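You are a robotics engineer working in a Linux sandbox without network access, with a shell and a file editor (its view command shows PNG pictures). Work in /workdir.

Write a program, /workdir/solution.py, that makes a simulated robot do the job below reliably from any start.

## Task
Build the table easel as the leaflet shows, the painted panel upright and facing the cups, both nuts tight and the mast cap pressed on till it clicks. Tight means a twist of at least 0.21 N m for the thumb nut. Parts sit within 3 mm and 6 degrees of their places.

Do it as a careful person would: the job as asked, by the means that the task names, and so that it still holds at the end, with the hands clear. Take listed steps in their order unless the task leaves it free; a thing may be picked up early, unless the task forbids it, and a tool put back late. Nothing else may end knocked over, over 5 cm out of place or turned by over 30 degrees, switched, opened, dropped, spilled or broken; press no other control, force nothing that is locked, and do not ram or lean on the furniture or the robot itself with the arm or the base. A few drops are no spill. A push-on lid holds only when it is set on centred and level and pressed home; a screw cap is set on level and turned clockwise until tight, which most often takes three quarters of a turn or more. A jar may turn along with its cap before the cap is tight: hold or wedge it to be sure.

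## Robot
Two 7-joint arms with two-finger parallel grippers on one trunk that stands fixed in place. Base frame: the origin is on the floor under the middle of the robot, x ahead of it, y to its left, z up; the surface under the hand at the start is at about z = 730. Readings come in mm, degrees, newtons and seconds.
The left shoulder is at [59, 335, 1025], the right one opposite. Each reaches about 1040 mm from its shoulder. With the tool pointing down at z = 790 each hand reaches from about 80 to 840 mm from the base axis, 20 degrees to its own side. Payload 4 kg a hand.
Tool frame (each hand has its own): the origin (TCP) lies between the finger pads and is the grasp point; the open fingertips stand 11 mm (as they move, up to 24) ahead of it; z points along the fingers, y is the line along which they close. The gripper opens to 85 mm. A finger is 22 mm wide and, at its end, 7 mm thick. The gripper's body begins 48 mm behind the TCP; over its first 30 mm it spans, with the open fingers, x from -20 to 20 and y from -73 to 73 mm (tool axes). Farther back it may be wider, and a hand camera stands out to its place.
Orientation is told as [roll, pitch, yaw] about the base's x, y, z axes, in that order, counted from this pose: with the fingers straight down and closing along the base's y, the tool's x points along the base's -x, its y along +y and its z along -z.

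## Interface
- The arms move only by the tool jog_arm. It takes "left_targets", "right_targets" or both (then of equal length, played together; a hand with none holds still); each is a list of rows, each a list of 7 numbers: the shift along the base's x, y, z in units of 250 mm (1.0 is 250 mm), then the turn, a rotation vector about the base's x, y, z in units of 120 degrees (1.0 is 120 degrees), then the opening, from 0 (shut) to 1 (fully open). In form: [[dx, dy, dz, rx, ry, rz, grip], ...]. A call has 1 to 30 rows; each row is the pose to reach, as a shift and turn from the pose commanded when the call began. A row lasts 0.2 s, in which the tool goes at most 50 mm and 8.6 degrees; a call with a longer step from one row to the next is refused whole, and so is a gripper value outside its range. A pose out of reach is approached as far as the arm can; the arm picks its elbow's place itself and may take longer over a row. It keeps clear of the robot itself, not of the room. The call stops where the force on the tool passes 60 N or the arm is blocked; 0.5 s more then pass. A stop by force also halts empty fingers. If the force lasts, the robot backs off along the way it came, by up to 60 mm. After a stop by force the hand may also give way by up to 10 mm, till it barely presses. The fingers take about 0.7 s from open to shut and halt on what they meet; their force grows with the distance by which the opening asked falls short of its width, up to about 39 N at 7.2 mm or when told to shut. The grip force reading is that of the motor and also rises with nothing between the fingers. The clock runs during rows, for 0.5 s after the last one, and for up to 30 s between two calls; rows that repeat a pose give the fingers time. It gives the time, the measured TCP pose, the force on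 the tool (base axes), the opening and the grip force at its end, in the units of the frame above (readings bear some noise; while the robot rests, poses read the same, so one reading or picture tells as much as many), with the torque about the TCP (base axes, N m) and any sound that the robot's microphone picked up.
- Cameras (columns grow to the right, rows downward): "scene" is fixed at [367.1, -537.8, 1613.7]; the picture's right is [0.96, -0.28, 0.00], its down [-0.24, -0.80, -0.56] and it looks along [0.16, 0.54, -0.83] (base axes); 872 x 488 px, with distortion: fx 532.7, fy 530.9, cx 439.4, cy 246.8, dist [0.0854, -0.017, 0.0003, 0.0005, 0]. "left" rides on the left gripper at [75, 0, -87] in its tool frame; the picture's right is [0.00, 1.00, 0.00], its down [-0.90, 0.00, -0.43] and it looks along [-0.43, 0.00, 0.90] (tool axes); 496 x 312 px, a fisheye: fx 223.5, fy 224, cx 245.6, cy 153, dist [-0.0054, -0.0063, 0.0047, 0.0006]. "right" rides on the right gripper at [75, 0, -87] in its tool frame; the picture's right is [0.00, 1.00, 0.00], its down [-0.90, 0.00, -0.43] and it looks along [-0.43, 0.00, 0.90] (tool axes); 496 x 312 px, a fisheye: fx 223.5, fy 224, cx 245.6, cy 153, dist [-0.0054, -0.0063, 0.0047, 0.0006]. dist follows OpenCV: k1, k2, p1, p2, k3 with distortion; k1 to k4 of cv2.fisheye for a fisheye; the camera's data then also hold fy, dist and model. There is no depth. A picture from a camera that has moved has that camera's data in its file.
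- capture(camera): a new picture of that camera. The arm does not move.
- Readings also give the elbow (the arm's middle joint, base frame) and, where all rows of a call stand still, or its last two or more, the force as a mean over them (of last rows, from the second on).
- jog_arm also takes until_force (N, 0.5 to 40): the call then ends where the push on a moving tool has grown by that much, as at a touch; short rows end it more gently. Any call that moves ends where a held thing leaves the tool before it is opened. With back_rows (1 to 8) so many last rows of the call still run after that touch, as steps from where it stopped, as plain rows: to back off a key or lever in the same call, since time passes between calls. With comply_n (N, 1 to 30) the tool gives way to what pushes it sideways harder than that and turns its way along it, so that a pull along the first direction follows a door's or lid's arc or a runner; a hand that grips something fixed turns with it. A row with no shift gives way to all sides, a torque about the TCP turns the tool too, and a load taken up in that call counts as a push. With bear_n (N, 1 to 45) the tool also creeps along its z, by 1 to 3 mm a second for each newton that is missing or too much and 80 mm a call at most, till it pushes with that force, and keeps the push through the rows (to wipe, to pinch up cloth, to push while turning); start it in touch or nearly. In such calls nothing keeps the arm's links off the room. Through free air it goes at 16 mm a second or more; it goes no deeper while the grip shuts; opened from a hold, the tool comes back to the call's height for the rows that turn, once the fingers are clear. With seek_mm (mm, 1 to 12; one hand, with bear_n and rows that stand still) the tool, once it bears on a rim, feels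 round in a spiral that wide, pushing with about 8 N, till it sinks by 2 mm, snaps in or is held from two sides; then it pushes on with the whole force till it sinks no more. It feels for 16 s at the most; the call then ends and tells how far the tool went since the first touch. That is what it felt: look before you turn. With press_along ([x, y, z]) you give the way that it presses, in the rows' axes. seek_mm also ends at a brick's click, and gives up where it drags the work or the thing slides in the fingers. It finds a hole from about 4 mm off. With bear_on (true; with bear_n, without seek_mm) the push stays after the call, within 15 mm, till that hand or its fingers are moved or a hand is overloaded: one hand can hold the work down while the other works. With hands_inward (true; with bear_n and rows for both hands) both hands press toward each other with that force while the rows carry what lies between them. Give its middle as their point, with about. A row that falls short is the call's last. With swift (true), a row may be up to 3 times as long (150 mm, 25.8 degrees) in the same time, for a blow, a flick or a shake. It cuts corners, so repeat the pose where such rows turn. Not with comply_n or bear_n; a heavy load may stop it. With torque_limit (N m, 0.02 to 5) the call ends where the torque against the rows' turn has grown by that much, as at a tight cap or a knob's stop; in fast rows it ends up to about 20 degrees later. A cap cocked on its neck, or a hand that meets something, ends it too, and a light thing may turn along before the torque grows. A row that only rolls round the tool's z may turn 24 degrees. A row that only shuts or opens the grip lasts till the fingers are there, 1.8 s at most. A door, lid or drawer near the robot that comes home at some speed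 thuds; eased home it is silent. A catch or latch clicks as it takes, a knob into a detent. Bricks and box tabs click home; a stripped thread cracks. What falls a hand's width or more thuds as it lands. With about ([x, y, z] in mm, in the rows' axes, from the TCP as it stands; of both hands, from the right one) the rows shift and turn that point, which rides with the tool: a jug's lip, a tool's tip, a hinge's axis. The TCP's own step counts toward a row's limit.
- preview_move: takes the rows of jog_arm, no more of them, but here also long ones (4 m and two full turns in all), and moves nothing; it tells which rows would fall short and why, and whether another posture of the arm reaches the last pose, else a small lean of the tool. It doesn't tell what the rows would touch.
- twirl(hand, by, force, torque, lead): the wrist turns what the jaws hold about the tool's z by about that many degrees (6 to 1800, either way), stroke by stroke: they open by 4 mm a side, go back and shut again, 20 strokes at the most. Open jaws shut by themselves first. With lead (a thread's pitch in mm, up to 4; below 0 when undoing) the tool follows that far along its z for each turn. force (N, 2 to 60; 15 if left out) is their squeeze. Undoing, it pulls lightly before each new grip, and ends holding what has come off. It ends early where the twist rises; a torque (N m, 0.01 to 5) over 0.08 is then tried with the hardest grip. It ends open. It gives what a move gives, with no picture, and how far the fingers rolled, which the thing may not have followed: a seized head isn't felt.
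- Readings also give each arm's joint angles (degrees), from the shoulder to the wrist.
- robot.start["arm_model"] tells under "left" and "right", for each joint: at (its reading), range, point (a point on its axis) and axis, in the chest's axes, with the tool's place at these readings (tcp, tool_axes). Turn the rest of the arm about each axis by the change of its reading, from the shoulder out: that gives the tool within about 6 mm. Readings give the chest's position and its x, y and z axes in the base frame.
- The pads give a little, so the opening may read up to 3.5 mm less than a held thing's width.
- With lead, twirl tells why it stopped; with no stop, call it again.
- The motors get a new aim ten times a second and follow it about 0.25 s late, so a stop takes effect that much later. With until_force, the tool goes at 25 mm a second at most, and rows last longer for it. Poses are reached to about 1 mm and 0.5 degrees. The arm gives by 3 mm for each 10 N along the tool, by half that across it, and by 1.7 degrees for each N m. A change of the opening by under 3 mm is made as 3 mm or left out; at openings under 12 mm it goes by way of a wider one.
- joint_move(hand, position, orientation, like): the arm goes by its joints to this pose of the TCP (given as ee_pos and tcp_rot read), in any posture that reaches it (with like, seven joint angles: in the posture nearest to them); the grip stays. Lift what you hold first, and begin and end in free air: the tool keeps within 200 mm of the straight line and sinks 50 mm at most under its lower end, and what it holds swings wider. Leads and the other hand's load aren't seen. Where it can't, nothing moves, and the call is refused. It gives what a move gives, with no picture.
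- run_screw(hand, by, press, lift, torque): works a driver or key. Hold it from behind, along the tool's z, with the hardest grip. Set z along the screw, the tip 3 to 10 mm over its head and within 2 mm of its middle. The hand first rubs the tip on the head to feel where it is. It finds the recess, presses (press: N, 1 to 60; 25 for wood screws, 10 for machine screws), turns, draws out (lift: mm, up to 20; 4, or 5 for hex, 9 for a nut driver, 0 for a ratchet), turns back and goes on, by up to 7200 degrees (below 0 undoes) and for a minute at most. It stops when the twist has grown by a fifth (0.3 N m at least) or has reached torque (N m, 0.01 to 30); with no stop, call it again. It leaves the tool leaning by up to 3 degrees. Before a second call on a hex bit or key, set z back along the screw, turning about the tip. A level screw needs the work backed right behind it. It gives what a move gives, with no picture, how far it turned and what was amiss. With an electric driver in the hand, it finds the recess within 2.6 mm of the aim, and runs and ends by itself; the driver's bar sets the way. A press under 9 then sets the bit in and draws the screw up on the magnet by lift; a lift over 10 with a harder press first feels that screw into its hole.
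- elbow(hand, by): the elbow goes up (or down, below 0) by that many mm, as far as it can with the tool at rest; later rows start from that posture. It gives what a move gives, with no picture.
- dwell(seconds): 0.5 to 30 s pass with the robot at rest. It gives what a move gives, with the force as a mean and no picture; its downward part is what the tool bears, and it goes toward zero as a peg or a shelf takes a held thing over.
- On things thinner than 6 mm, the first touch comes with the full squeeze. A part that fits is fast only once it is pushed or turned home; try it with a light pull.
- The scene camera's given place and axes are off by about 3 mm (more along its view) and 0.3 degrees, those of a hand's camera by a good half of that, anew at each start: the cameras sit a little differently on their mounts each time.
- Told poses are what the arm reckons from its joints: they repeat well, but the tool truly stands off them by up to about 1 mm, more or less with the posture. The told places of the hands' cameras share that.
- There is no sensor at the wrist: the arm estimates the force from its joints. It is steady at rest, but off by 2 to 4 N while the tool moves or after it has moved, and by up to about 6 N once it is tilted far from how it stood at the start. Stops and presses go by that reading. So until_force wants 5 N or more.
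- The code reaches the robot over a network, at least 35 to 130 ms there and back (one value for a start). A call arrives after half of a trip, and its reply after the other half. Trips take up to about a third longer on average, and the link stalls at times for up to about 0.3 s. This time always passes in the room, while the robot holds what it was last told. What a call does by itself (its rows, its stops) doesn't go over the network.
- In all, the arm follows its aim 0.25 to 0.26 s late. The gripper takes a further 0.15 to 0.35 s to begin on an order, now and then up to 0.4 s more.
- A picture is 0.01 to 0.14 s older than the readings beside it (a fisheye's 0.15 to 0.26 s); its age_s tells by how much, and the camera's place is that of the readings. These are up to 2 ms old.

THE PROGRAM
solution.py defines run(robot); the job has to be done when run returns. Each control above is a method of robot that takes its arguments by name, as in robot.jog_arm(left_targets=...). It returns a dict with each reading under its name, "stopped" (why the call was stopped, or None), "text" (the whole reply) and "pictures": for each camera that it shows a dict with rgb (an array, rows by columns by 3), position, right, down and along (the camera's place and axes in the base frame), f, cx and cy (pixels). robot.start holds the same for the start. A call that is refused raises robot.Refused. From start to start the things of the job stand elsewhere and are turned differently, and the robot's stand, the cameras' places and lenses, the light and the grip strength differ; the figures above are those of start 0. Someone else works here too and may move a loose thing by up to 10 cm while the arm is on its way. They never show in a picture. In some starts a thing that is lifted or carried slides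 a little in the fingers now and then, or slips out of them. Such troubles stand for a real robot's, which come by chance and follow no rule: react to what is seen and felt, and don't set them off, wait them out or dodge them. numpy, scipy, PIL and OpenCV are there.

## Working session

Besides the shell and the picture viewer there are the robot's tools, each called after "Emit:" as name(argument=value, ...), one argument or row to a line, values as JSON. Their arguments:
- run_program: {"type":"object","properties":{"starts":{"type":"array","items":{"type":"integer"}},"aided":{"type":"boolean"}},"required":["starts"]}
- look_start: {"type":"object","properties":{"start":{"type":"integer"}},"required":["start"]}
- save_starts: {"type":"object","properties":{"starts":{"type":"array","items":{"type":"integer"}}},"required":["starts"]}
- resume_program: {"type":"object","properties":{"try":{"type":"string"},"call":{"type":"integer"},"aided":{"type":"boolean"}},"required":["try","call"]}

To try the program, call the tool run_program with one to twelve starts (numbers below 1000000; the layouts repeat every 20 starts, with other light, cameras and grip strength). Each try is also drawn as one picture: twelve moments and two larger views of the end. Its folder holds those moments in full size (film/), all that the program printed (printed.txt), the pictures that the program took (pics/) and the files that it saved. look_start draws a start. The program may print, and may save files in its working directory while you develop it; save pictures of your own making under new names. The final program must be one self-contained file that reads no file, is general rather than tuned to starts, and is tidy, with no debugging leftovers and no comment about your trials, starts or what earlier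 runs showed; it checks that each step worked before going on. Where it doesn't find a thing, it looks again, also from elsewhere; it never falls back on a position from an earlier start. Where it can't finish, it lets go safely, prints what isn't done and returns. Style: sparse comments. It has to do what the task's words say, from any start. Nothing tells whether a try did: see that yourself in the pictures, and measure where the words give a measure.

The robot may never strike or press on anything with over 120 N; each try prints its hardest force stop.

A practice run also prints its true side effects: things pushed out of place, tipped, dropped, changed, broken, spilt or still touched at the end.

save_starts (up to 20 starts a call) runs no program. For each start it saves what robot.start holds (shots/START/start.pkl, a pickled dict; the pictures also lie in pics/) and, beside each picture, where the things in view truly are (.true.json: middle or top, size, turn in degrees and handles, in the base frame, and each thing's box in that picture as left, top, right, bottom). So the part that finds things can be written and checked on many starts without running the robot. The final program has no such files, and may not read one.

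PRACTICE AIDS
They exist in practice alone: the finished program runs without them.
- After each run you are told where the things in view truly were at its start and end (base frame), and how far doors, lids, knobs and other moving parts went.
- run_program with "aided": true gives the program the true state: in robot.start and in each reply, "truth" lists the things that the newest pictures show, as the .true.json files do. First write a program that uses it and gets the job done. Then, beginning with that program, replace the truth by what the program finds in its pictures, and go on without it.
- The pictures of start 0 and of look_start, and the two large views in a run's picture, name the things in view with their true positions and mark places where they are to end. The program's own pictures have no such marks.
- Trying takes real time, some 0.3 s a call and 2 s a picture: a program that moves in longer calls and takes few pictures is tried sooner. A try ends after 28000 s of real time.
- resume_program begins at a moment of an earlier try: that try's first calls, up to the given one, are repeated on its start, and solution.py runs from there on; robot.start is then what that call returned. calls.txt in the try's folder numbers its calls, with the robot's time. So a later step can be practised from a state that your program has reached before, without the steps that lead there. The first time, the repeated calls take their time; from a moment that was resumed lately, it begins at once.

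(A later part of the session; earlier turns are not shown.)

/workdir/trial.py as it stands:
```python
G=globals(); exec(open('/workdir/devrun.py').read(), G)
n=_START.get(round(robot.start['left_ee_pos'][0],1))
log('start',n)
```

```bash
cd /workdir && cat src/i_job.py
```

```text
# ---------------------------------------------------------------- building

# The leaflet's steps: a part, and on which side of the easel it goes.
STEPS = [(kind, side) for kind, sides in (
    ('upright', SIDES), ('peg', SIDES), ('ledge', [0]), ('rail', [0]), ('washer', SIDES), ('nut', SIDES), ('mast', [0]),
    ('peg', [0]), ('panel', [0]), ('clamp', [0]), ('cap', [0]), ('cup', SIDES)) for side in sides]
SEARCH = [np.zeros(3)] + [n * r for r, k in ((.7, 4), (1.4, 6), (2.2, 9)) for n in circle(k)[np.argsort(np.arange(k) % 3, kind='stable')]]
PECKS = (0, .6, -.6, 1.2, -1.2, .3, -.3, .9, -.9, 1.7, -1.7)
# The thread's pitch, the height of a tight nut on its post, and more turning than it takes to get there.
PITCH, SEAT, RUN = 1.2, 172., 2900.
TWIST = .25
# Sharp square fits go in corner first: the corner, the tilt, where it starts beside its place and how far past that it is drawn.
CORNERS = {
    'ledge': ((-10.5, 0, 0), (0, -15, 0), (-2, 2.5, 0), (2, 0, 0)),
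    'mast': ((-4.2, 7.7, -21), (-10, -14, 0), (2, -2.5, 0), (-2.5, 1.2, 0)),
    'clamp': ((-7.5, 11.5, 0), (-8, -10, 0), (-1.5, 1.5, 0), (2.5, -1.2, 0)),
}
# How deep that corner is when the tilted part rests on the rim.
DIPS = {'ledge': 5.4, 'mast': 1.8, 'clamp': 2.3}


class Misfit(Exception):
    """A part does not go in, or its place is not to be seen."""


class Site:
    """Where a part first meets its place (entry), where it is let go (handed), where it ends, and what guides it.

    Over the last `lead` mm before its entry it is already between other parts.
    """

    def __init__(self, kind, entry, final, guides, lead=0., rest=0.):
        self.kind, self.entry, self.final, self.guides, self.lead = kind, entry, final, guides, lead
        self.way = unit(final[:3, 3] - entry[:3, 3])
        self.handed = shifted(final, -self.way * rest)
        self.corner, self.tilt, self.aside, self.past = np.array(CORNERS.get(kind, np.zeros((4, 3)))) @ entry[:3, :3].T
        self.track = [self.before(lead + (12 if rest else 22)), self.before(3), self.before(-16 if kind == 'ledge' else -4), self.handed]
        if kind == 'panel':
            self.track.insert(0, shifted(self.track[0], entry[:3, 0] * -45))

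    def before(self, distance, aside=0.):
        # The ledge keeps what tilt its play allows, which spares the arm's reach.
        tilts = ((-100, -85, -18, -10, -6, -3.5), (0, .07, .07, .25, .45, 1)) if self.kind == 'ledge' else ((-3.5, -2), (0, 1))
        T = turned(self.entry, self.tilt * np.interp(distance, *tilts), self.entry[:3, 3] + self.corner)
        return shifted(T, aside - self.way * distance)

    def depth(self, T):
        """How far a part's leading corner has gone in."""
        return self.way @ (place(T, self.corner @ self.entry[:3, :3]) - self.entry[:3, 3] - self.corner)

    def short(self, thing):
        """How far a held part still has to go."""
        return self.way @ (self.handed[:3, 3] - thing.T[:3, 3])


class Builder(Rig):
    def site(self, kind, side):
        def on(thing, at, depth, R=LEVEL, **more):
            final = thing.T @ pose(at, R)
            return Site(kind, final @ pose(Z * depth), final, [thing], **more)

        def across(height):
            a, b = (place(post.T, Z * height) for post in posts)
            return pose((a + b) / 2, swing(Y, (b - a) * [1, 1, 0]))

        posts = [self.fitted.get(('upright', s)) for s in SIDES]
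        post, ledge, rail, mast = (self.fitted.get(key) for key in (('upright', side), ('ledge', 0), ('rail', 0), ('mast', 0)))
        if kind == 'upright':
            return on(self.base, (0, side * POST, 0), 20)
        if kind == 'peg':
            return on(post, (-10, 0, 32), -30, LYING) if side else on(rail, (13, 0, 13.2), -30, LYING.T, rest=14)
        if kind == 'ledge':
            return Site(kind, across(146), across(35.5), posts, 38)
        if kind == 'rail':
            return Site(kind, across(184), across(146), posts)
        if kind in ('washer', 'nut'):
            return Site(kind, *[pose(place(post.T, Z * z)) for z in (184, 171 if kind == 'washer' else 179)], [post])
        if kind == 'mast':
            return on(rail, (0, 0, 22), 21)
        if kind == 'panel':
            return on(ledge, (-21.5, 0, 10), 10, lead=10)
        if kind == 'clamp':
            return on(mast, (0, 0, 28), 28, lead=9)
        if kind == 'cap':
            return on(mast, (0, 0, 56), 9)
        return on(self.base, (-80, side * 36, -8), 8)

    def loose(self, kind):
        return [t for t in self.things if t.kind == kind and t not in self.fitted.values()]

    # ------------------------------------------------------------ keeping track

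    def follow_easel(self, views, guides=()):
        """Brings the easel, and then the parts that are to guide the next one, in line with the pictures. False if it is not there."""
        parts = [self.base, *self.fitted.values()]
        poses, level = [part.T for part in parts], shifted(self.base.T, Z * (MAT + 26 - self.base.T[2, 3]))
        update(self.base, views, self.things, doubt((.7, .7, .3), (.01, .01, .2)), doubt((4., 4., .3), (.01, .01, 2.)), level, parts[1:])
        if not self.shown(parts, views[-1:]):
            for part, T in zip(parts, poses):
                part.T = T
            return False
        for thing in guides:
            R, step = thing.T[:3, :3], next((k for k, t in self.fitted.items() if t is thing), None)
            if thing.kind == 'upright':
                foot = R @ (-Z * 10 - thing.shape.middle)
                update(thing, views, self.things, doubt((.4, .4, .15), (.3, .3, 1.), R, foot),
                       doubt((.6, .6, .15), (1.2, 1.2, 1.5), R, foot), self.site(*step).final)
            elif thing.kind == 'panel':
                self.follow_lean(thing, views, self.things)
            elif step:
                update(thing, views, self.things, doubt((.8, .8, .25), (.25, .25, .4)), doubt((2.5, 2.5, .4), (.7, .7, 1.)))
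        return True

    def shown(self, things, views):
        """False if the pictures should show the things well and do not."""
        shown = due = 0
        for thing in things:
            fit, others = Thing(thing.kind, thing.T), [t for t in self.things if t is not thing]
            refine(fit, views, others, (3, 2, 1.5), doubt(.7, .5))
            shown, due = support(fit, views, others) + (shown, due)
        log('   shown', things[0].kind, round(shown), round(due)) if shown < .5 * due else None  # dev
        return shown > .44 * due - 15

    def review(self):
        """Looks the easel over from two sides, and finds it again if it has been moved."""
        parts, views = [self.base, *self.fitted.values()], []
        for _ in range(2):
            views += filter(None, [self.vantage(place(self.base.T, [-30, 0, 60]), 300, views)])
        if views and not self.follow_easel(views, parts[1:]):
            others = [t for t in self.things if t not in parts]
            x, y, _ = self.base.middle
            found = landmark(Chart(views, (x - 260, x + 260), (y - 300, y + 300), others, 5.), 'base', others, np.arange(-60, 61, 3.))
            change = found.T @ inv(self.base.T) if found else np.eye(4)
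            for part in parts:
                part.T = squared(change @ part.T)
            self.follow_easel(views, parts[1:])
        self.note('review', views, parts)  # dev
        return views

    def follow_lean(self, panel, views, others):
        """Measures how the panel leans on its foot, and where it stands if the pictures show its face."""
        foot, (normal, across, _) = panel.T[:3, 3], panel.T[:3, :3].T
        facing = abs(unit(views[-1].T[:3, 3] - panel.middle) @ normal) > .45
        near, far = (doubt((d, d * (1 + 2 * facing), .4), (.3, lean, .7), panel.T[:3, :3], foot - panel.middle)
                     for d, lean in ((.7, 1.), (1.5, 5.)))
        jumps = [turned(righted(panel.T), across * a) for a in (-5, -2.5, 0, 2.5, 5)]
        update(panel, views, others, near, far, jumps=jumps + [shifted(panel.T, across * 4 * s) for s in SIDES if facing])

    def face(self, panel):
        """Measures the easel with a picture of the panel's painted side, and gives that picture."""
        side = unit(-panel.T[:3, 0] - Y * .25 * sum(arm.side for arm in self.arms if arm.thing))
        view = self.vantage(panel.middle - Z * 30, 290, side=side)
        return view if view and self.follow_easel([view], [self.fitted['ledge', 0]]) else None

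    def watch(self, arm):
        """The hand that holds the panel sees only its edge, so the other one looks how it hangs."""
        panel, R = arm.thing, arm.at[:3, :3]
        view = self.face(panel)
        if view:
            pinch = place(arm.at, Z * 15)
            near, far = (doubt((d, 1., d), (.3, turn, .3), R, pinch - panel.middle) for d, turn in ((1.5, 1.), (4., 7.)))
            jumps = [turned(panel.T, R[:, 1] * a, pinch) for a in (-16, -8, -4, 4, 8, 16)]
            was = panel.T  # dev
            if update(panel, [view], self.things, near, far, jumps=jumps):
                slide = offset(inv(arm.at) @ panel.T, arm.hold, place(inv(panel.T), pinch)) * [1, 0, 1, 0, 1, 0]
                arm.hold = arm.seat = nudged(arm.hold, slide, Z * 15)
            self.note('watch', [view], [panel, self.fitted['ledge', 0]], offset(panel.T, was, panel.shape.middle).round(1))  # dev
        self.park(self.other(arm))

    def follow_load(self, arm, view, slide=3.):
        """Measures how the part sits in the fingers."""
        thing, R = arm.thing, arm.at[:3, :3]
        pinch = place(arm.at, Z * (tip(arm.plan.grip.width) - 6))
        # The hand's own camera cannot tell how a peg or a washer tilts.
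        tilt = 1. if thing.kind in ('peg', 'washer') else 7.
        near = doubt((.5, .2, .5), (.3, .6, .3), R, pinch - thing.middle)
        far = doubt((slide, .2, slide), (.4, tilt, .5), R, pinch - thing.middle)
        jumps = [turned(thing.T, R[:, 1] * a, pinch) for a in (-18, -8, 8, 18) if tilt > 1]
        jumps += [shifted(thing.T, R @ n * 5) for n in (X, -X, Z, -Z) if slide > 1 and thing.kind != 'washer']
        old, hold = arm.glimpse

        def credible(T):
            stayed, moved = (resemblance(thing.kind, old, old.tool @ hold, view, P) for P in (arm.at @ hold, T))
            log('   slip? %.2f %.2f' % (stayed, moved), offset(T, arm.at @ hold, thing.shape.middle).round(1))  # dev
            return stayed < max(.3, moved)

        slipped = update(thing, [view], self.things, near, far, arm.at @ arm.seat, jumps=jumps, credible=credible)
        arm.hold = inv(arm.at) @ thing.T
        arm.glimpse = view, arm.hold
        if slipped:
            arm.seat = arm.hold

    # ------------------------------------------------------------ taking and letting go

    def confirm(self, thing, view):
        """Makes sure that a thing is still there, and measures its place once more."""
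        seen, others = Thing(thing.kind, thing.T), [t for t in self.things if t is not thing]
        tilt = .3 if levelled(thing, others) else 2.
        if thing.kind == 'panel':
            self.follow_lean(seen, [view], others)
        else:
            update(seen, [view], others, doubt((1., 1., .4), (tilt, tilt, 1.5)), doubt((4., 4., .4), (tilt, tilt, 6.)))
        if support(seen, [view], others)[1] > 40 and merit(seen, [view], others) < .33:
            self.note('not there', [view], [thing])  # dev
            raise Astray
        was = thing.T  # dev
        thing.T = seen.T
        self.note('take', [view], [thing], offset(thing.T, was, thing.shape.middle).round(1))  # dev

    def take(self, thing, way):
        arm, grip = way.arm, way.grip
        self.use(arm)
        arm.grip = way.gapes[0]
        tool = thing.T @ way.taken
        self.reach(arm, backed(tool), [tool, lifted(arm, thing, tool)])
        self.confirm(thing, self.look(arm))
        if thing.kind == 'panel':
            thing.T = righted(thing.T, .2)
        tool = thing.T @ way.taken
        self.move(arm, backed(tool, 22))
        if self.feel(arm, tool) and gap(arm.at, tool)[0] > 2.5:
            log('   blocked', gap(arm.at, tool), arm.force)  # dev
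            self.move(arm, backed(tool))
            raise Astray
        self.jaws(arm, grip.width - 4 if thing.kind == 'cup' else 0)
        log('   grip', arm.opening, grip.width, offset(arm.at, tool, np.zeros(3)))  # dev
        if not -4 < arm.opening - grip.width < 2.5:
            self.jaws(arm, way.gapes[0])
            self.move(arm, backed(tool))
            raise Astray
        # The fingers centre a part and square it up, but leave it as it was along the pads.
        miss = offset(inv(tool) @ arm.at, np.eye(4), np.zeros(3)) * [1, 0, 1, 0, 1, 0]
        arm.thing, arm.plan, arm.hold = thing, way, inv(way.given @ pose(miss[:3], rot(miss[3:])))
        arm.seat, arm.source, arm.glimpse = arm.hold, arm.at @ arm.hold, (self.look(arm), arm.hold)
        if thing.kind == 'panel':
            self.move(arm, freed(thing, arm.aim))
        self.jog({arm: between(arm.aim, lifted(arm, thing, arm.aim), 6 if thing.kind == 'panel' else 16)})

    def let_go(self, arm, then=None):
        thing, arm.thing = arm.thing, None
        thing.views = []
        self.jaws(arm, arm.plan.gapes[1])
        if then:
            then(arm, thing)
        self.jog({arm: between(arm.aim, withdrawn(arm, arm.aim))})

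    def escape(self, arm):
        """Opens the hand and backs it out into free air."""
        room, arm.thing = self.room(arm), None
        self.jaws(arm, arm.plan.gapes[1])
        out = -arm.aim[:3, 2]
        ways = [out, unit(out + Z), Z, unit(Z - X), -X]
        way = next((w for w in ways if room.admits(self.balls(arm), [shifted(arm.aim, w * d) for d in (15, 30, 50)], -1)), out)
        self.feel(arm, arm.within_reach(shifted(arm.aim, way * 50), REACH, 262), 15, 8)

    def set_down(self, arm, final):
        thing = arm.thing
        self.reach(arm, shifted(final, Z * 35) @ inv(arm.hold), [final @ inv(arm.hold)])
        view = self.look(arm)
        self.follow_load(arm, view)
        self.note('stage', [view], [thing])  # dev
        self.bring(arm, shifted(final, Z * 8))
        self.feel(arm, shifted(final, -Z * .5) @ inv(arm.hold), 6, 2)
        thing.T = final
        self.let_go(arm)

    def put_back(self, arm):
        arm.plan.gapes = arm.plan.gapes[::-1]
        self.set_down(arm, arm.source)

    def stages(self, thing):
        """Poses on free spots of the mat in which a part may be easier to take, the likelier ones first."""
        spots = place(self.mat.T, grid((-135, 136), (-390, 391), 15, 0.).reshape(-1, 3))
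        spots = spots[place(inv(self.base.T), spots)[:, 0] < 0]
        solids = Solids.join(t.shape.bulk.moved(t.T) for t in self.things if t not in (thing, self.mat))
        free = np.minimum(solids.distance(spots + Z * 5).min(1), solids.distance(spots + Z * 100).min(1) - 40)
        spots, free = spots[free > 25], free[free > 25]
        spots = spots[np.argsort(np.abs(spots[:, 1]) / 4 + np.abs(spots[:, 0] - 480) / 3 - np.minimum(free, 70) * 3)]
< truncated lines 281-529 >
            except Misfit:
                log('misfit')  # dev
                self.retreat(way.arm, step)
                self.put_back(way.arm)
                self.inspect(thing, 1)
                self.review()
                return False
            self.finish(way.arm, step)
            return True

        self.persist(attempt, choose)
        if step[0] == 'nut':
            self.persist(lambda nut: self.tighten(nut, self.fitted['upright', step[1]]), choose)
        if step[0] == 'cap' and 'snap' not in self.heard:
            self.persist(self.press, choose)

    def finish(self, arm, step):
        thing, kind = arm.thing, step[0]
        if kind == 'nut':
            self.turn(arm, thing, 90)
        if kind == 'cap' and 'snap' not in self.heard:
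            self.feel(arm, shifted(arm.aim, -Z * 7), 10, 1.5)
            log('   pushed', self.site(*step).short(thing), arm.force)  # dev
        try:
            self.let_go(arm, self.shove if step == ('peg', 0) else None)
        finally:
            thing.T = shifted(self.site(*step).final, -Z * 3 * (kind == 'washer'))
            self.fitted[step] = thing
        view = self.look(arm)
        was = thing.T  # dev
        self.follow_easel([view], [thing])
        self.note('done', [view], [thing], offset(thing.T, was, thing.shape.middle).round(1))  # dev
        if not self.present(thing, view):
            del self.fitted[step]
            thing.fallen = True
            raise Astray

    def present(self, thing, view):
        """Whether a picture, or one of two more from elsewhere, shows a fitted part in its place."""
        views = [view]
        while merit(thing, views[-1:], self.things) < .25:
            view = len(views) < 3 and self.vantage(thing.middle, 120 + thing.shape.radius, views)
            if not view:
                return len(views) < 2
            views.append(view)
            self.follow_easel([view], [thing])
            self.note('again', [view], [thing])  # dev
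        return True

    def shove(self, arm, peg):
        """Pushes the started rear peg home with the side of the shut fingers."""
        site, room = self.site('peg', 0), Room([peg])
        back = next(d for d in np.arange(0, 40, .5) if room.admits(hand_balls(3), [shifted(arm.aim, -site.way * d)], .5))
        touch = shifted(arm.aim, -site.way * back)
        self.move(arm, shifted(touch, -site.way * 3))
        self.jaws(arm, 3)
        stopped = self.feel(arm, shifted(touch, site.way * (site.way @ (site.final[:3, 3] - peg.T[:3, 3]) + 9)), 8, 2)
        log('   shoved', back, stopped, gap(touch, arm.at), arm.force)  # dev
        self.move(arm, shifted(arm.aim, -site.way * 10))

    def overhead(self, point, lean, yaws):
        """The arms, the nearer first, with tool axes that lean so far toward the shoulder over a point."""
        for arm in sorted(self.arms, key=lambda a: norm(a.shoulder - point)):
            inward = unit((arm.shoulder - point) * [1, 1, 0])
            axes = [rot(cross(Z, inward) * lean) @ swing(-X, inward) @ rot(Z * yaw) @ DOWN for yaw in yaws]
            if arm.stretch(pose(point + Z * 20, axes[0])) < REACH:
                yield from ((arm, R) for R in axes)

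    def press(self, cap):
        """Presses the cap home with the fingertips."""
        top = place(cap.T, Z * sum(cap.shape.dome))
        for arm, R in itertools.chain(*(self.overhead(top + Z * 15, lean, (0, 180)) for lean in range(0, 36, 7))):
            tool = pose(top - R[:, 2] * tip(3), R)
            self.use(arm)
            if self.travel(arm, shifted(tool, Z * 30), [tool]):
                break
        else:
            raise Failed('the cap is out of reach')
        self.jaws(arm, 3)
        for force in (15, 28, 40):
            self.move(arm, shifted(tool, Z * 10))
            self.feel(arm, shifted(tool, -Z * 20), force, 2.5)
            log('   pressed', arm.at[2, 3] - tool[2, 3], arm.force)  # dev
            if 'snap' in self.heard:
                break
        self.move(arm, arm.within_reach(shifted(tool, Z * 40)))
        self.note('pressed', [self.look(arm)], [cap])  # dev
        if 'snap' not in self.heard:
            self.faults.append('the cap has not clicked')
        return True

    def true_up(self, panel):
        """Sets the panel plumb and into the middle of its groove, where the clamp's weight then keeps it."""
        for tries_left in (2, 1, 0):
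            view = self.face(panel)
            if view:
                self.follow_lean(panel, [view], self.things)
            final = self.site('panel', 0).final
            miss = panel.middle - place(final, panel.shape.middle)
            self.note('faced', [view] * bool(view), [panel, self.fitted['ledge', 0]], miss)  # dev
            if norm(miss) < 1.4 or not tries_left or not self.nudge(panel, final[:3, 1] @ miss):
                break
        if norm(miss) > 3:
            self.faults.append('the panel stands askew')

    def nudge(self, panel, aside):
        """Pinches the clamped panel, which stands so far aside, and leads it to its place. Tells whether it could."""
        final, room = self.site('panel', 0).final, self.room(None, panel)
        options = [(strain(arm, final @ grip.T) + grip.cost, arm, grip) for arm in self.arms for grip in grips('panel')]
        for cost, arm, grip in sorted(options, key=lambda option: option[0]):
            tool = final @ grip.T
            if cost < np.inf and room.admits(hand_balls(22), [backed(tool, d) for d in range(0, 60, 10)], 4):
                self.use(arm)
                arm.grip = 22
                if self.travel(arm, backed(tool), [tool]):
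                    break
        else:
            return False
        self.follow_easel([self.look(arm)])
        final = self.site('panel', 0).final
        tool = shifted(final, final[:3, 1] * aside) @ grip.T
        self.move(arm, backed(tool, 22))
        if not self.feel(arm, tool) or gap(arm.at, tool)[0] < 2.5:
            self.jaws(arm, 0)
            self.move(arm, final @ grip.T, touching=True)
            log('   nudged', arm.name, arm.opening, arm.force, arm.moment)  # dev
            self.jaws(arm, 22)
            panel.T = final
        self.jog({arm: between(arm.aim, withdrawn(arm, arm.aim))})
        return True

    # ------------------------------------------------------------ the nuts

    def stroke(self, arm, q, tool, nut, degrees):
        """The poses of a turn about the nut's axis, as far as the arm can follow them, and the last posture."""
        upright = angle(tool[:3, 2], -Z) < 1
        axis, about = (-tool[:3, 2], tool[:3, 3]) if upright else (Z, nut.middle)
        n = int(np.ceil(abs(degrees) / (23 if upright else 8)))
        poses = [shifted(turned(tool, axis * a, about), Z * PITCH * a / 360) for a in np.arange(1, n + 1) * -degrees / n]
        room, balls = self.room(arm, nut), hand_balls(38)
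        postures = arm.follow(q, list(itertools.takewhile(lambda T: arm.stretch(T) < REACH - 2 and room.admits(balls, [T]), poses)))
        postures = list(itertools.takewhile(lambda p: arm.slack(p) > min(7, arm.slack(q) - .5), postures))
        return poses[:len(postures)], postures[-1] if postures else q

    def turn(self, arm, nut, degrees, torque=.3):
        """Turns the held nut clockwise. Tells how far it went and whether it stopped at the torque."""
        poses = self.stroke(arm, arm.q, arm.aim, nut, degrees)[0]
        if not poses:
            return 0., False
        steps = [arm.aim] + poses
        before = arm.moment  # dev
        stopped = self.jog({arm: poses}, True, torque_limit=torque)
        k = min(range(len(steps)), key=lambda i: gap(steps[i], arm.at)[1])
        went = k * gap(*steps[:2])[1]
        log('   turn %.0f of %.0f' % (went, len(poses) * gap(*steps[:2])[1]), bool(stopped), before, arm.moment, arm.force, arm.at[:3, 3], arm.opening)  # dev
        return went, bool(stopped)

    def wrench(self, nut):
        """The arm, its first pose and the length of the longest strokes with which it can turn a nut."""
        for lean, sweep in ((0, 300), (0, 200), (7, 160), (7, 120), (14, 120), (14, 90), (21, 90), (21, 60), (28, 60)):
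            for arm, R in self.overhead(nut.middle, lean, (0, 180) if lean else range(0, 360, 20)):
                tool = turned(pose(place(nut.T, Z * 8.5) - R[:, 2] * (tip(27) - 4), R), Z * sweep / 2, nut.middle)
                q = arm.route(arm.q, arm.aim, backed(tool, 25), hand_balls(38), self.room(arm, nut), [tool])[1]
                if q is not None and len(self.stroke(arm, q, tool, nut, sweep)[0]) * (8 if lean else 23) >= sweep:
                    log('   wrench', arm.name, lean, sweep)  # dev
                    return arm, tool, sweep
        raise Failed('a nut is out of reach')

    def tighten(self, nut, post):
        """Runs a nut down stroke by stroke, and goes on till the hardest grip turns it no farther."""
        self.use(min(self.arms, key=lambda a: norm(a.shoulder - nut.middle)))
        arm, first, sweep = self.wrench(nut)
        self.use(arm)
        arm.grip, total, stops = 38, 0., 0
        self.reach(arm, backed(first, 25))
        self.feel(arm, first)
        for _ in range(70):
            self.jaws(arm, 0)
            went, stopped = self.turn(arm, nut, sweep)
            total, stops = total + went, stops + 1 if stopped and went < 100 else 0
            sink = min(PITCH * went / 360, nut.T[2, 3] - post.T[2, 3] - SEAT)
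            nut.T, first = shifted(nut.T, -Z * sink), shifted(first, -Z * sink)
            self.jaws(arm, 38)
            back = self.stroke(arm, arm.q, arm.aim, nut, -went)[0]
            self.jog({arm: [shifted(T, Z * (first[2, 3] - T[2, 3])) for T in back] + [first]})
            if total > RUN or stops > 1 and total > RUN / 2:
                break
        nut.T = shifted(nut.T, Z * (post.T[2, 3] + SEAT - nut.T[2, 3]))
        if not self.snug(arm, nut, sweep):
            self.faults.append('a nut was not felt to be tight')
        self.jog({arm: between(arm.aim, withdrawn(arm, arm.aim))})
        self.note('tight', [self.look(arm)], [nut], total)  # dev
        return True

    def snug(self, arm, nut, sweep):
        """Gives a nut its last twist. Tells whether that was felt."""
        if angle(arm.aim[:3, 2], -Z) < 1:
            self.jog({arm: self.stroke(arm, arm.q, arm.aim, nut, sweep / 2)[0] or [arm.aim]})
            for _ in range(4):
                reply = self.robot.twirl(hand=arm.name, by=120, force=60, torque=TWIST)
                self.read(reply)
                arm.aim = arm.at
                log('   twirl', [l for l in reply['text'].split('\n') if l.startswith(('fingers', 'strokes', 'stopped'))])  # dev
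                if 'twist' in (reply['stopped'] or ''):
                    self.jaws(arm, 38)
                    return True
            self.jaws(arm, 38)
            return False
        first, felt = arm.aim, 0
        for _ in range(8):
            self.jaws(arm, 0)
            went, stopped = self.turn(arm, nut, min(sweep, 64), TWIST)
            self.jaws(arm, 38)
            self.jog({arm: self.stroke(arm, arm.q, arm.aim, nut, -went)[0] + [first]})
            felt += stopped
            if felt > 2:
                return True
        return False

    def draw_near(self):
        """Draws a base that stands at the end of the arms' reach a little closer, by its two recesses."""
        base, way = self.base, -self.base.T[:3, 0]
        if all(min(arm.stretch(pose(place(base.T, [0, s * POST, 200]), DOWN)) for arm in self.arms) < REACH for s in SIDES):
            return
        room, hull = Room([t for t in self.things if t not in (self.mat, base)]), place(base.T, base.shape.hull + Z * 9)
        shift = max(itertools.takewhile(lambda d: not d or not room.touches(hull + way * d, np.full(len(hull), 8.)), range(0, 41, 5)))
        hook = pose((-80, 0, tip(65) - 5), DOWN)
        arm = min(self.arms, key=lambda a: a.stretch(base.T @ hook))
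        self.use(arm)
        arm.grip = 65
        if shift > 10 and self.travel(arm, backed(base.T @ hook), [base.T @ hook]):
            self.follow_easel([self.look(arm)])
            tool = base.T @ hook
            self.move(arm, backed(tool, 15))
            if not self.feel(arm, tool):
                self.feel(arm, shifted(tool, way * (shift + 9)), 20)
                base.T = shifted(base.T, way * max(way @ (arm.at[:3, 3] - tool[:3, 3]) - 9, 0))
                self.move(arm, shifted(arm.aim, -way * 5))
            self.move(arm, backed(arm.aim))
            self.review()

    def prepare(self):
        """Fetches the parts that would be hard to reach behind the finished easel."""
        for thing in list(self.things):
            x, y, _ = place(inv(self.base.T), thing.middle)
            if thing.kind in KIT and x > 40 and abs(y) < 190:
                with contextlib.suppress(Failed):
                    self.persist(self.restage, lambda: thing)

    def build(self):
        self.survey()
        for thing in self.things:
            thing.views = self.views
        self.note('survey', self.views[2:], [])  # dev
        self.views = []
        self.prepare()
        self.draw_near()
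        for step in STEPS:
            if step[0] in SKIP or step in SKIP: continue  # dev
            self.fit(step)
            self.views = []
        self.true_up(self.fitted['panel', 0])
        views = self.review()
        for thing in self.fitted.values():
            if not self.shown([thing], views) and not self.present(thing, views[-1]):
                self.faults.append(f'the {thing.kind} is not seen in its place')

    def leave(self):
        """Puts down what is still held and takes the hands away."""
        for arm in self.arms if self.mat else ():
            for action in (self.put_back, self.escape):
                with contextlib.suppress(Failed, Astray, self.robot.Refused):
                    if arm.thing:
                        action(arm)
            with contextlib.suppress(Failed, self.robot.Refused):
                self.park(arm)


def describe(way, start, final):  # dev
    def one(T): return '(z%s x%s s%.0f)' % (T[:3, 2].round(1), T[:3, 0].round(1), way.arm.stretch(T))  # dev
    return ' '.join([way.arm.name, 'w%g' % way.grip.width, str(way.grip.spot), 'c%.1f' % way.grip.cost, one(start @ way.taken), one(final @ way.given), str(way.gapes)])  # dev
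# dev
# dev
SKIP = ()  # dev
def run(robot):
    exec(open('/workdir/trial.py').read(), globals(), dict(robot=robot))  # dev
    builder = Builder(robot)
    try:
        builder.build()
    except (Failed, robot.Refused) as reason:
        left = dict.fromkeys(kind for kind, side in STEPS if (kind, side) not in builder.fitted)
        builder.faults.append(f'{reason}; still to fit: {", ".join(left) or "nothing"}')
    builder.leave()
    log('END', builder.reply['t'], builder.faults)  # dev
    for fault in builder.faults:
        print('Not done:', fault)
```

```bash
cd /workdir && sed -n 278,535p src/i_job.py
```

```text
        free = np.minimum(solids.distance(spots + Z * 5).min(1), solids.distance(spots + Z * 100).min(1) - 40)
        spots, free = spots[free > 25], free[free > 25]
        spots = spots[np.argsort(np.abs(spots[:, 1]) / 4 + np.abs(spots[:, 0] - 480) / 3 - np.minimum(free, 70) * 3)]
        rests = [usual_rest(thing.kind)]
        if thing.T[2, :3] @ rests[0][2] < .6:
            rests += [LYING] if thing.kind in ROUND else [rot((X if thing.kind == 'clamp' else Y) * s * 90) for s in SIDES]
        hull, options = spread(thing.shape.hull, 60), []
        for (n, rest), yaw in itertools.product(enumerate(rests), (0, 90, 180, 270)):
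            R, chosen = rot(Z * yaw) @ rest, []
            for spot in spots if yaw == 0 or thing.kind not in ROUND or n else ():
                if len(chosen) < 5 and all(norm(spot - p) > 80 for p in chosen):
                    T = pose(spot - R @ thing.shape.middle * [1, 1, 0] - Z * (thing.shape.hull @ R[2]).min(), R)
                    if solids.distance(place(T, hull)).min() > 8:
                        options.append((3 * n + len(chosen), T))
                        chosen.append(spot)
        return [T for _, T in sorted(options, key=lambda option: option[0])]

    def restage(self, thing, track=None):
        """Puts a part down elsewhere, or another way up, so that it can be taken for its place."""
        room, stages = self.room(None, thing), self.stages(thing) if thing.kind != 'panel' else []
        # A tilted part that cannot be taken square is taken a little askew.
        up = max(np.vstack([thing.T[:3, :3].T, -thing.T[:3, :3].T]), key=lambda axis: axis[2])
        askew = Thing(thing.kind, turned(thing.T, rotvec(swing(up, Z)) / 2, thing.middle))
        for like, final in itertools.product([thing, askew][:1 + (angle(up, Z) > 8)], stages):
            halfway = final[2, :3] @ usual_rest(thing.kind)[2] < .9
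            way = plan(self.arms, room, like, [shifted(final, Z * 35), final], 12)
            if way and (halfway or not track or plan(self.arms, room, Thing(thing.kind, final), track, 12)):
                way.taken = inv(thing.T) @ like.T @ way.taken
                break
        else:
            raise Failed(f'there is no way to take the {thing.kind}')
        log('restage', thing.kind, describe(way, thing.T, final))  # dev
        self.take(thing, way)
        self.set_down(way.arm, final)
        thing.fallen |= thing.kind == 'peg'
        self.inspect(thing, 1)
        return True

    # ------------------------------------------------------------ putting together

    def bring(self, arm, T, touching=False):
        self.move(arm, T @ inv(arm.hold), touching=touching)

    def sight(self, arm, step, views):
        """Measures the held part and its place, with a new picture and the earlier ones that still hold."""
        views.append(self.look(arm))
        old, hold = self.site(*step), arm.hold  # dev
        self.follow_load(arm, views[-1])
        if not self.follow_easel(views, self.site(*step).guides):
            self.note('no easel', views[-1:], [self.base])  # dev
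            raise Misfit
        site = self.site(*step)  # dev
        self.note('sight', views[-1:], [arm.thing] + site.guides, 'hold', offset(arm.hold, hold, np.zeros(3)).round(1), 'site', offset(site.entry, old.entry, np.zeros(3)).round(1))  # dev
        return self.site(*step)

    def approach(self, arm, step):
        """Carries the held part to just before its place, looking past it on the way."""
        site, views = self.site(*step), []
        tool, *then = site.track @ inv(arm.hold)
        past = shifted(tool, X * -55 if step[0] == 'ledge' else (tool[:3, 0] @ site.way * site.way - tool[:3, 0]) * 35)
        clear = self.room(arm).admits(self.balls(arm), [past] + between(past, tool, 10), 3)
        if step[0] in ('peg', 'panel') or not clear or arm.stretch(past) > REACH or not self.travel(arm, past, [tool, *then]):
            self.reach(arm, tool, then)
        if step[0] == 'panel':
            self.watch(arm)
        site = self.sight(arm, step, views)
        if step[0] == 'panel':
            self.bring(arm, shifted(site.track[1], site.entry[:3, 0] * 2))
            site = self.sight(arm, step, views)
            self.feel(arm, shifted(site.before(4), site.entry[:3, 0] * 2) @ inv(arm.hold))
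            return site
        self.move(arm, site.track[0] @ inv(arm.hold), site.before(site.lead + 9) @ inv(arm.hold))
        site = self.sight(arm, step, views)
        if site.lead:
            self.feel(arm, site.before(4) @ inv(arm.hold))
        return site

    def insert(self, arm, step):
        """Brings the held part into its place. Where it catches, it is drawn back and tried a little to the side."""
        kind, site = step[0], self.approach(arm, step)
        for attempt, aside in enumerate(SEARCH[:5] if kind in (*CORNERS, 'peg') else SEARCH):
            aside = swing(Z, site.way) @ aside
            if kind == 'peg':
                self.bring(arm, site.before(3, 2 * aside))
                if all(self.probe(arm, site, depth, 2 * aside) for depth in (11, site.depth(site.handed) + 1)):
                    return
            elif kind in CORNERS:
                if self.angle_in(arm, step, aside) and self.slide_home(arm, self.site(*step), 0.):
                    return
            else:
                bias = site.entry[:3, 0] * -1.2 * (kind == 'panel')
                self.bring(arm, site.before(3, aside + bias))
                caught = self.feel(arm, site.before(-3, aside + bias) @ inv(arm.hold), 7, 1.5)
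                log('   caught %.1f' % site.depth(arm.thing.T), arm.force) if caught else None  # dev
                if (not caught or site.short(arm.thing) < 5.5) and self.slide_home(arm, site, aside):
                    return
            self.draw_out(arm, site)
            if attempt % 3 == 1 or kind in (*CORNERS, 'peg'):
                site = self.sight(arm, step, [])
        raise Misfit

    def slide_home(self, arm, site, aside):
        """Pushes a part on to its seat. Tells whether it is in far enough to be let go."""
        thing, length = arm.thing, site.depth(site.handed)
        for force in (7, 10, 11, 12):
            start = site.depth(thing.T)
            depths = np.r_[np.arange(start + 4, length - 2, 5), length - .5, length + 1]
            stopped = self.jog({arm: [site.before(-d, aside) @ inv(arm.hold) for d in depths]}, True, until_force=force)
            off = thing.T[:3, 3] - site.final[:3, 3] + site.way * site.short(thing)  # dev
            log('   home', bool(stopped), 'left %.1f' % site.short(thing), 'off', off.round(1), arm.force, arm.moment)  # dev
            if site.short(thing) < (5.5 if thing.kind == 'cap' else 2.5):
                return True
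            if site.depth(thing.T) < 5 or force > 7 and site.depth(thing.T) < start + 3.5:
                break
            # The force reading is unsteady, so a stop is tried again.
            self.jog({arm: [shifted(arm.aim, -site.way * 1.5)]}, True)
        # A part that only binds in the fingers sinks home by itself.
        return site.depth(thing.T) > min(6, .4 * length)

    def draw_out(self, arm, site):
        depth = max(site.depth(arm.thing.T), 0)
        clear = shifted(site.before(-2 * depth), -site.way * (2 * depth + 2))
        self.jog({arm: chain([arm.aim, clear @ inv(arm.hold), site.before(4) @ inv(arm.hold)], 5, 4)}, True)

    def retreat(self, arm, step):
        """Draws the held part back the way it came."""
        site = self.site(*step)
        for T in site.track[-3::-1]:
            if site.depth(T) < site.depth(arm.thing.T):
                self.feel(arm, T @ inv(arm.hold), 15, 5)

    def yielded(self, site, view, most):
        """How far a peg's hole has given way, by a picture."""
        guide = site.guides[0] if site.guides[0].kind == 'rail' else self.base
        others = [t for t in self.things if t is not guide]
        fits = [Thing(guide.kind, shifted(guide.T, site.way * d)) for d in np.arange(-1, most + 2, 2)]
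        for fit in fits:
            refine(fit, [view], others, (5, 3, 2, 1.5), doubt((1.5, 1.5, .4), (.5, 1.5, 1.), self.base.T[:3, :3], site.entry[:3, 3] - guide.middle))
        best = max(fits, key=lambda fit: np.dot(support(fit, [view], others), (1, -.3)))
        return site.way @ ((best.T @ inv(guide.T) @ site.entry)[:3, 3] - site.entry[:3, 3])

    def probe(self, arm, site, depth, aside):
        """Pushes a peg so far into its hole. The loose easel yields before much is felt, so a picture has to tell if it went."""
        before = arm.force  # dev
        stopped = self.feel(arm, site.before(-depth, aside) @ inv(arm.hold), 6, 2)
        view = self.look(arm)
        gone = site.depth(arm.thing.T) - self.yielded(site, view, min(depth, 14))
        self.note('probe', [view], [arm.thing, *site.guides], stopped, 'depth %.1f of %.1f/%.1f' % (gone, site.depth(arm.thing.T), depth), arm.force - before)  # dev
        return gone > depth - (7 if site.guides[0].kind == 'rail' else 4)

    def peck(self, arm, site, tilted):
        """Sets the tilted ledge down at other and other places along it, till both posts drop into its holes. Gives that shift."""
        top, centre, shift = site.depth(arm.thing.T), 0., site.aside
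        for second in (False, True):
            for y in PECKS[second:]:
                depth, start, shift = site.depth(arm.thing.T) - 2.7, shift, site.aside + site.entry[:3, 1] * (centre + y - 2.5)
                self.jog({arm: [tilted(depth, start)] * 2 + [tilted(depth, shift)]}, True)
                self.feel(arm, tilted(top + 8, shift), 7, 1.5)
                top, sunk = min(top, site.depth(arm.thing.T)), site.depth(arm.thing.T) - top
                log('   peck %.1f %.1f sunk %.1f' % (centre + y, (arm.thing.T[:3, 3] - site.entry[:3, 3]) @ site.entry[:3, 1], sunk), arm.force, arm.moment)  # dev
                if sunk > 3.8:
                    return shift
                # One post is in and now leans along with the ledge.
                if sunk > 1.5 and not second:
                    centre += y
                    break

    def angle_in(self, arm, step, aside):
        """Dips a corner past the rim, draws it against the walls and straightens the part. Tells whether it is in."""
        site, thing = self.site(*step), arm.thing

        def tool(depth, shift):
            return site.before(-depth, aside + shift) @ inv(arm.hold)

        def tilted(depth, shift):
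            return shifted(tool(0, shift), site.way * depth)

        def creep(*poses, **options):
            return self.jog({arm: chain([arm.aim, *poses], 1.5, 2)}, True, **options)

        self.move(arm, tool(-4, site.aside))
        self.move(arm, tool(-2, site.aside))
        stopped = self.feel(arm, tilted(6, site.aside), 7 if thing.kind == 'ledge' else 5, .7)
        log('   landed', stopped, '%.1f' % site.depth(thing.T), '%.1f' % site.depth(arm.aim @ arm.hold), arm.force, arm.moment)  # dev
        shift = self.peck(arm, site, tilted) if thing.kind == 'ledge' else site.aside
        if shift is None:
            return False
        past = site.past + site.entry[:3, 1] * (site.entry[:3, 1] @ shift) * (thing.kind == 'ledge')
        arm.hold = inv(arm.at) @ shifted(thing.T, site.way * (DIPS[thing.kind] - site.depth(thing.T)))
        depth = DIPS[thing.kind] * .62
        creep(tilted(depth, shift), tilted(depth, past))
        log('   drawn %.1f' % site.depth(thing.T), arm.force, arm.moment)  # dev
        if thing.kind == 'ledge':
            stopped = creep(*[tool(d, past - site.past * k) for d, k in ((5, 0), (6, 0), (9, .3), (12, .7))], until_force=9)
        else:
            stopped = creep(shifted(tool(3.5, past), site.way * (depth - 3)), tool(7, past / 2), until_force=7)
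        view = self.look(arm)
        self.follow_load(arm, view, .5 if thing.kind == 'ledge' else 3.)
        ends = [site.depth(shifted(thing.T, thing.T[:3, 1] * s * POST * (thing.kind == 'ledge'))) for s in SIDES]
        self.note('angled', [view], [thing], bool(stopped), np.array(ends), arm.force, arm.moment)  # dev
        if min(ends) > (7 if thing.kind == 'ledge' else 4):
            self.follow_easel([view])
            return True

    def examined(self, thing):
        doubtful = thing.fallen or thing.kind in ('nut', 'cap', 'cup') or not levelled(thing, self.things)
        if doubtful and not thing.checked and thing.kind != 'panel':
            self.inspect(thing, 1 if thing.T[2, 2] > .98 and not thing.fallen else 2)
        thing.checked = True
        return thing

    def persist(self, action, choose):
        """Repeats an action till it tells that it is done, and finds the chosen part again if it goes astray."""
        for _ in range(8):
            thing = choose()
            try:
                self.unwind()
                if action(self.examined(thing)):
                    return
            except Astray:
                for arm in self.arms:
                    if arm.thing:
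                        thing.fallen = True
                        self.escape(arm)
                self.recover(thing)
            except Blocked:
                log('blocked')  # dev
                self.leave()
        raise Failed(f'the {thing.kind} could not be put in place')

    def fit(self, step):
        def choose():
            if step in self.fitted:
                return self.fitted[step]
            final, things = self.site(*step).final, self.loose(step[0])
            if not things:
                raise Failed(f'no {step[0]} was found')
            return min(things, key=lambda t: norm(t.middle - final[:3, 3]) - 100 * (t.T[:3, 2] @ final[:3, 2]))

        def attempt(thing):
            if step in self.fitted:
                return True
            track = self.site(*step).track
            way = plan(self.arms, self.room(None, thing), thing, track)
            if not way:
                self.restage(thing, track)
                return False
            log('plan', step, describe(way, thing.T, track[-1]))  # dev
            self.take(thing, way)
            self.heard = ''
            try:
                self.insert(way.arm, step)
            except Misfit:
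                log('misfit')  # dev
                self.retreat(way.arm, step)
                self.put_back(way.arm)
                self.inspect(thing, 1)
                self.review()
```

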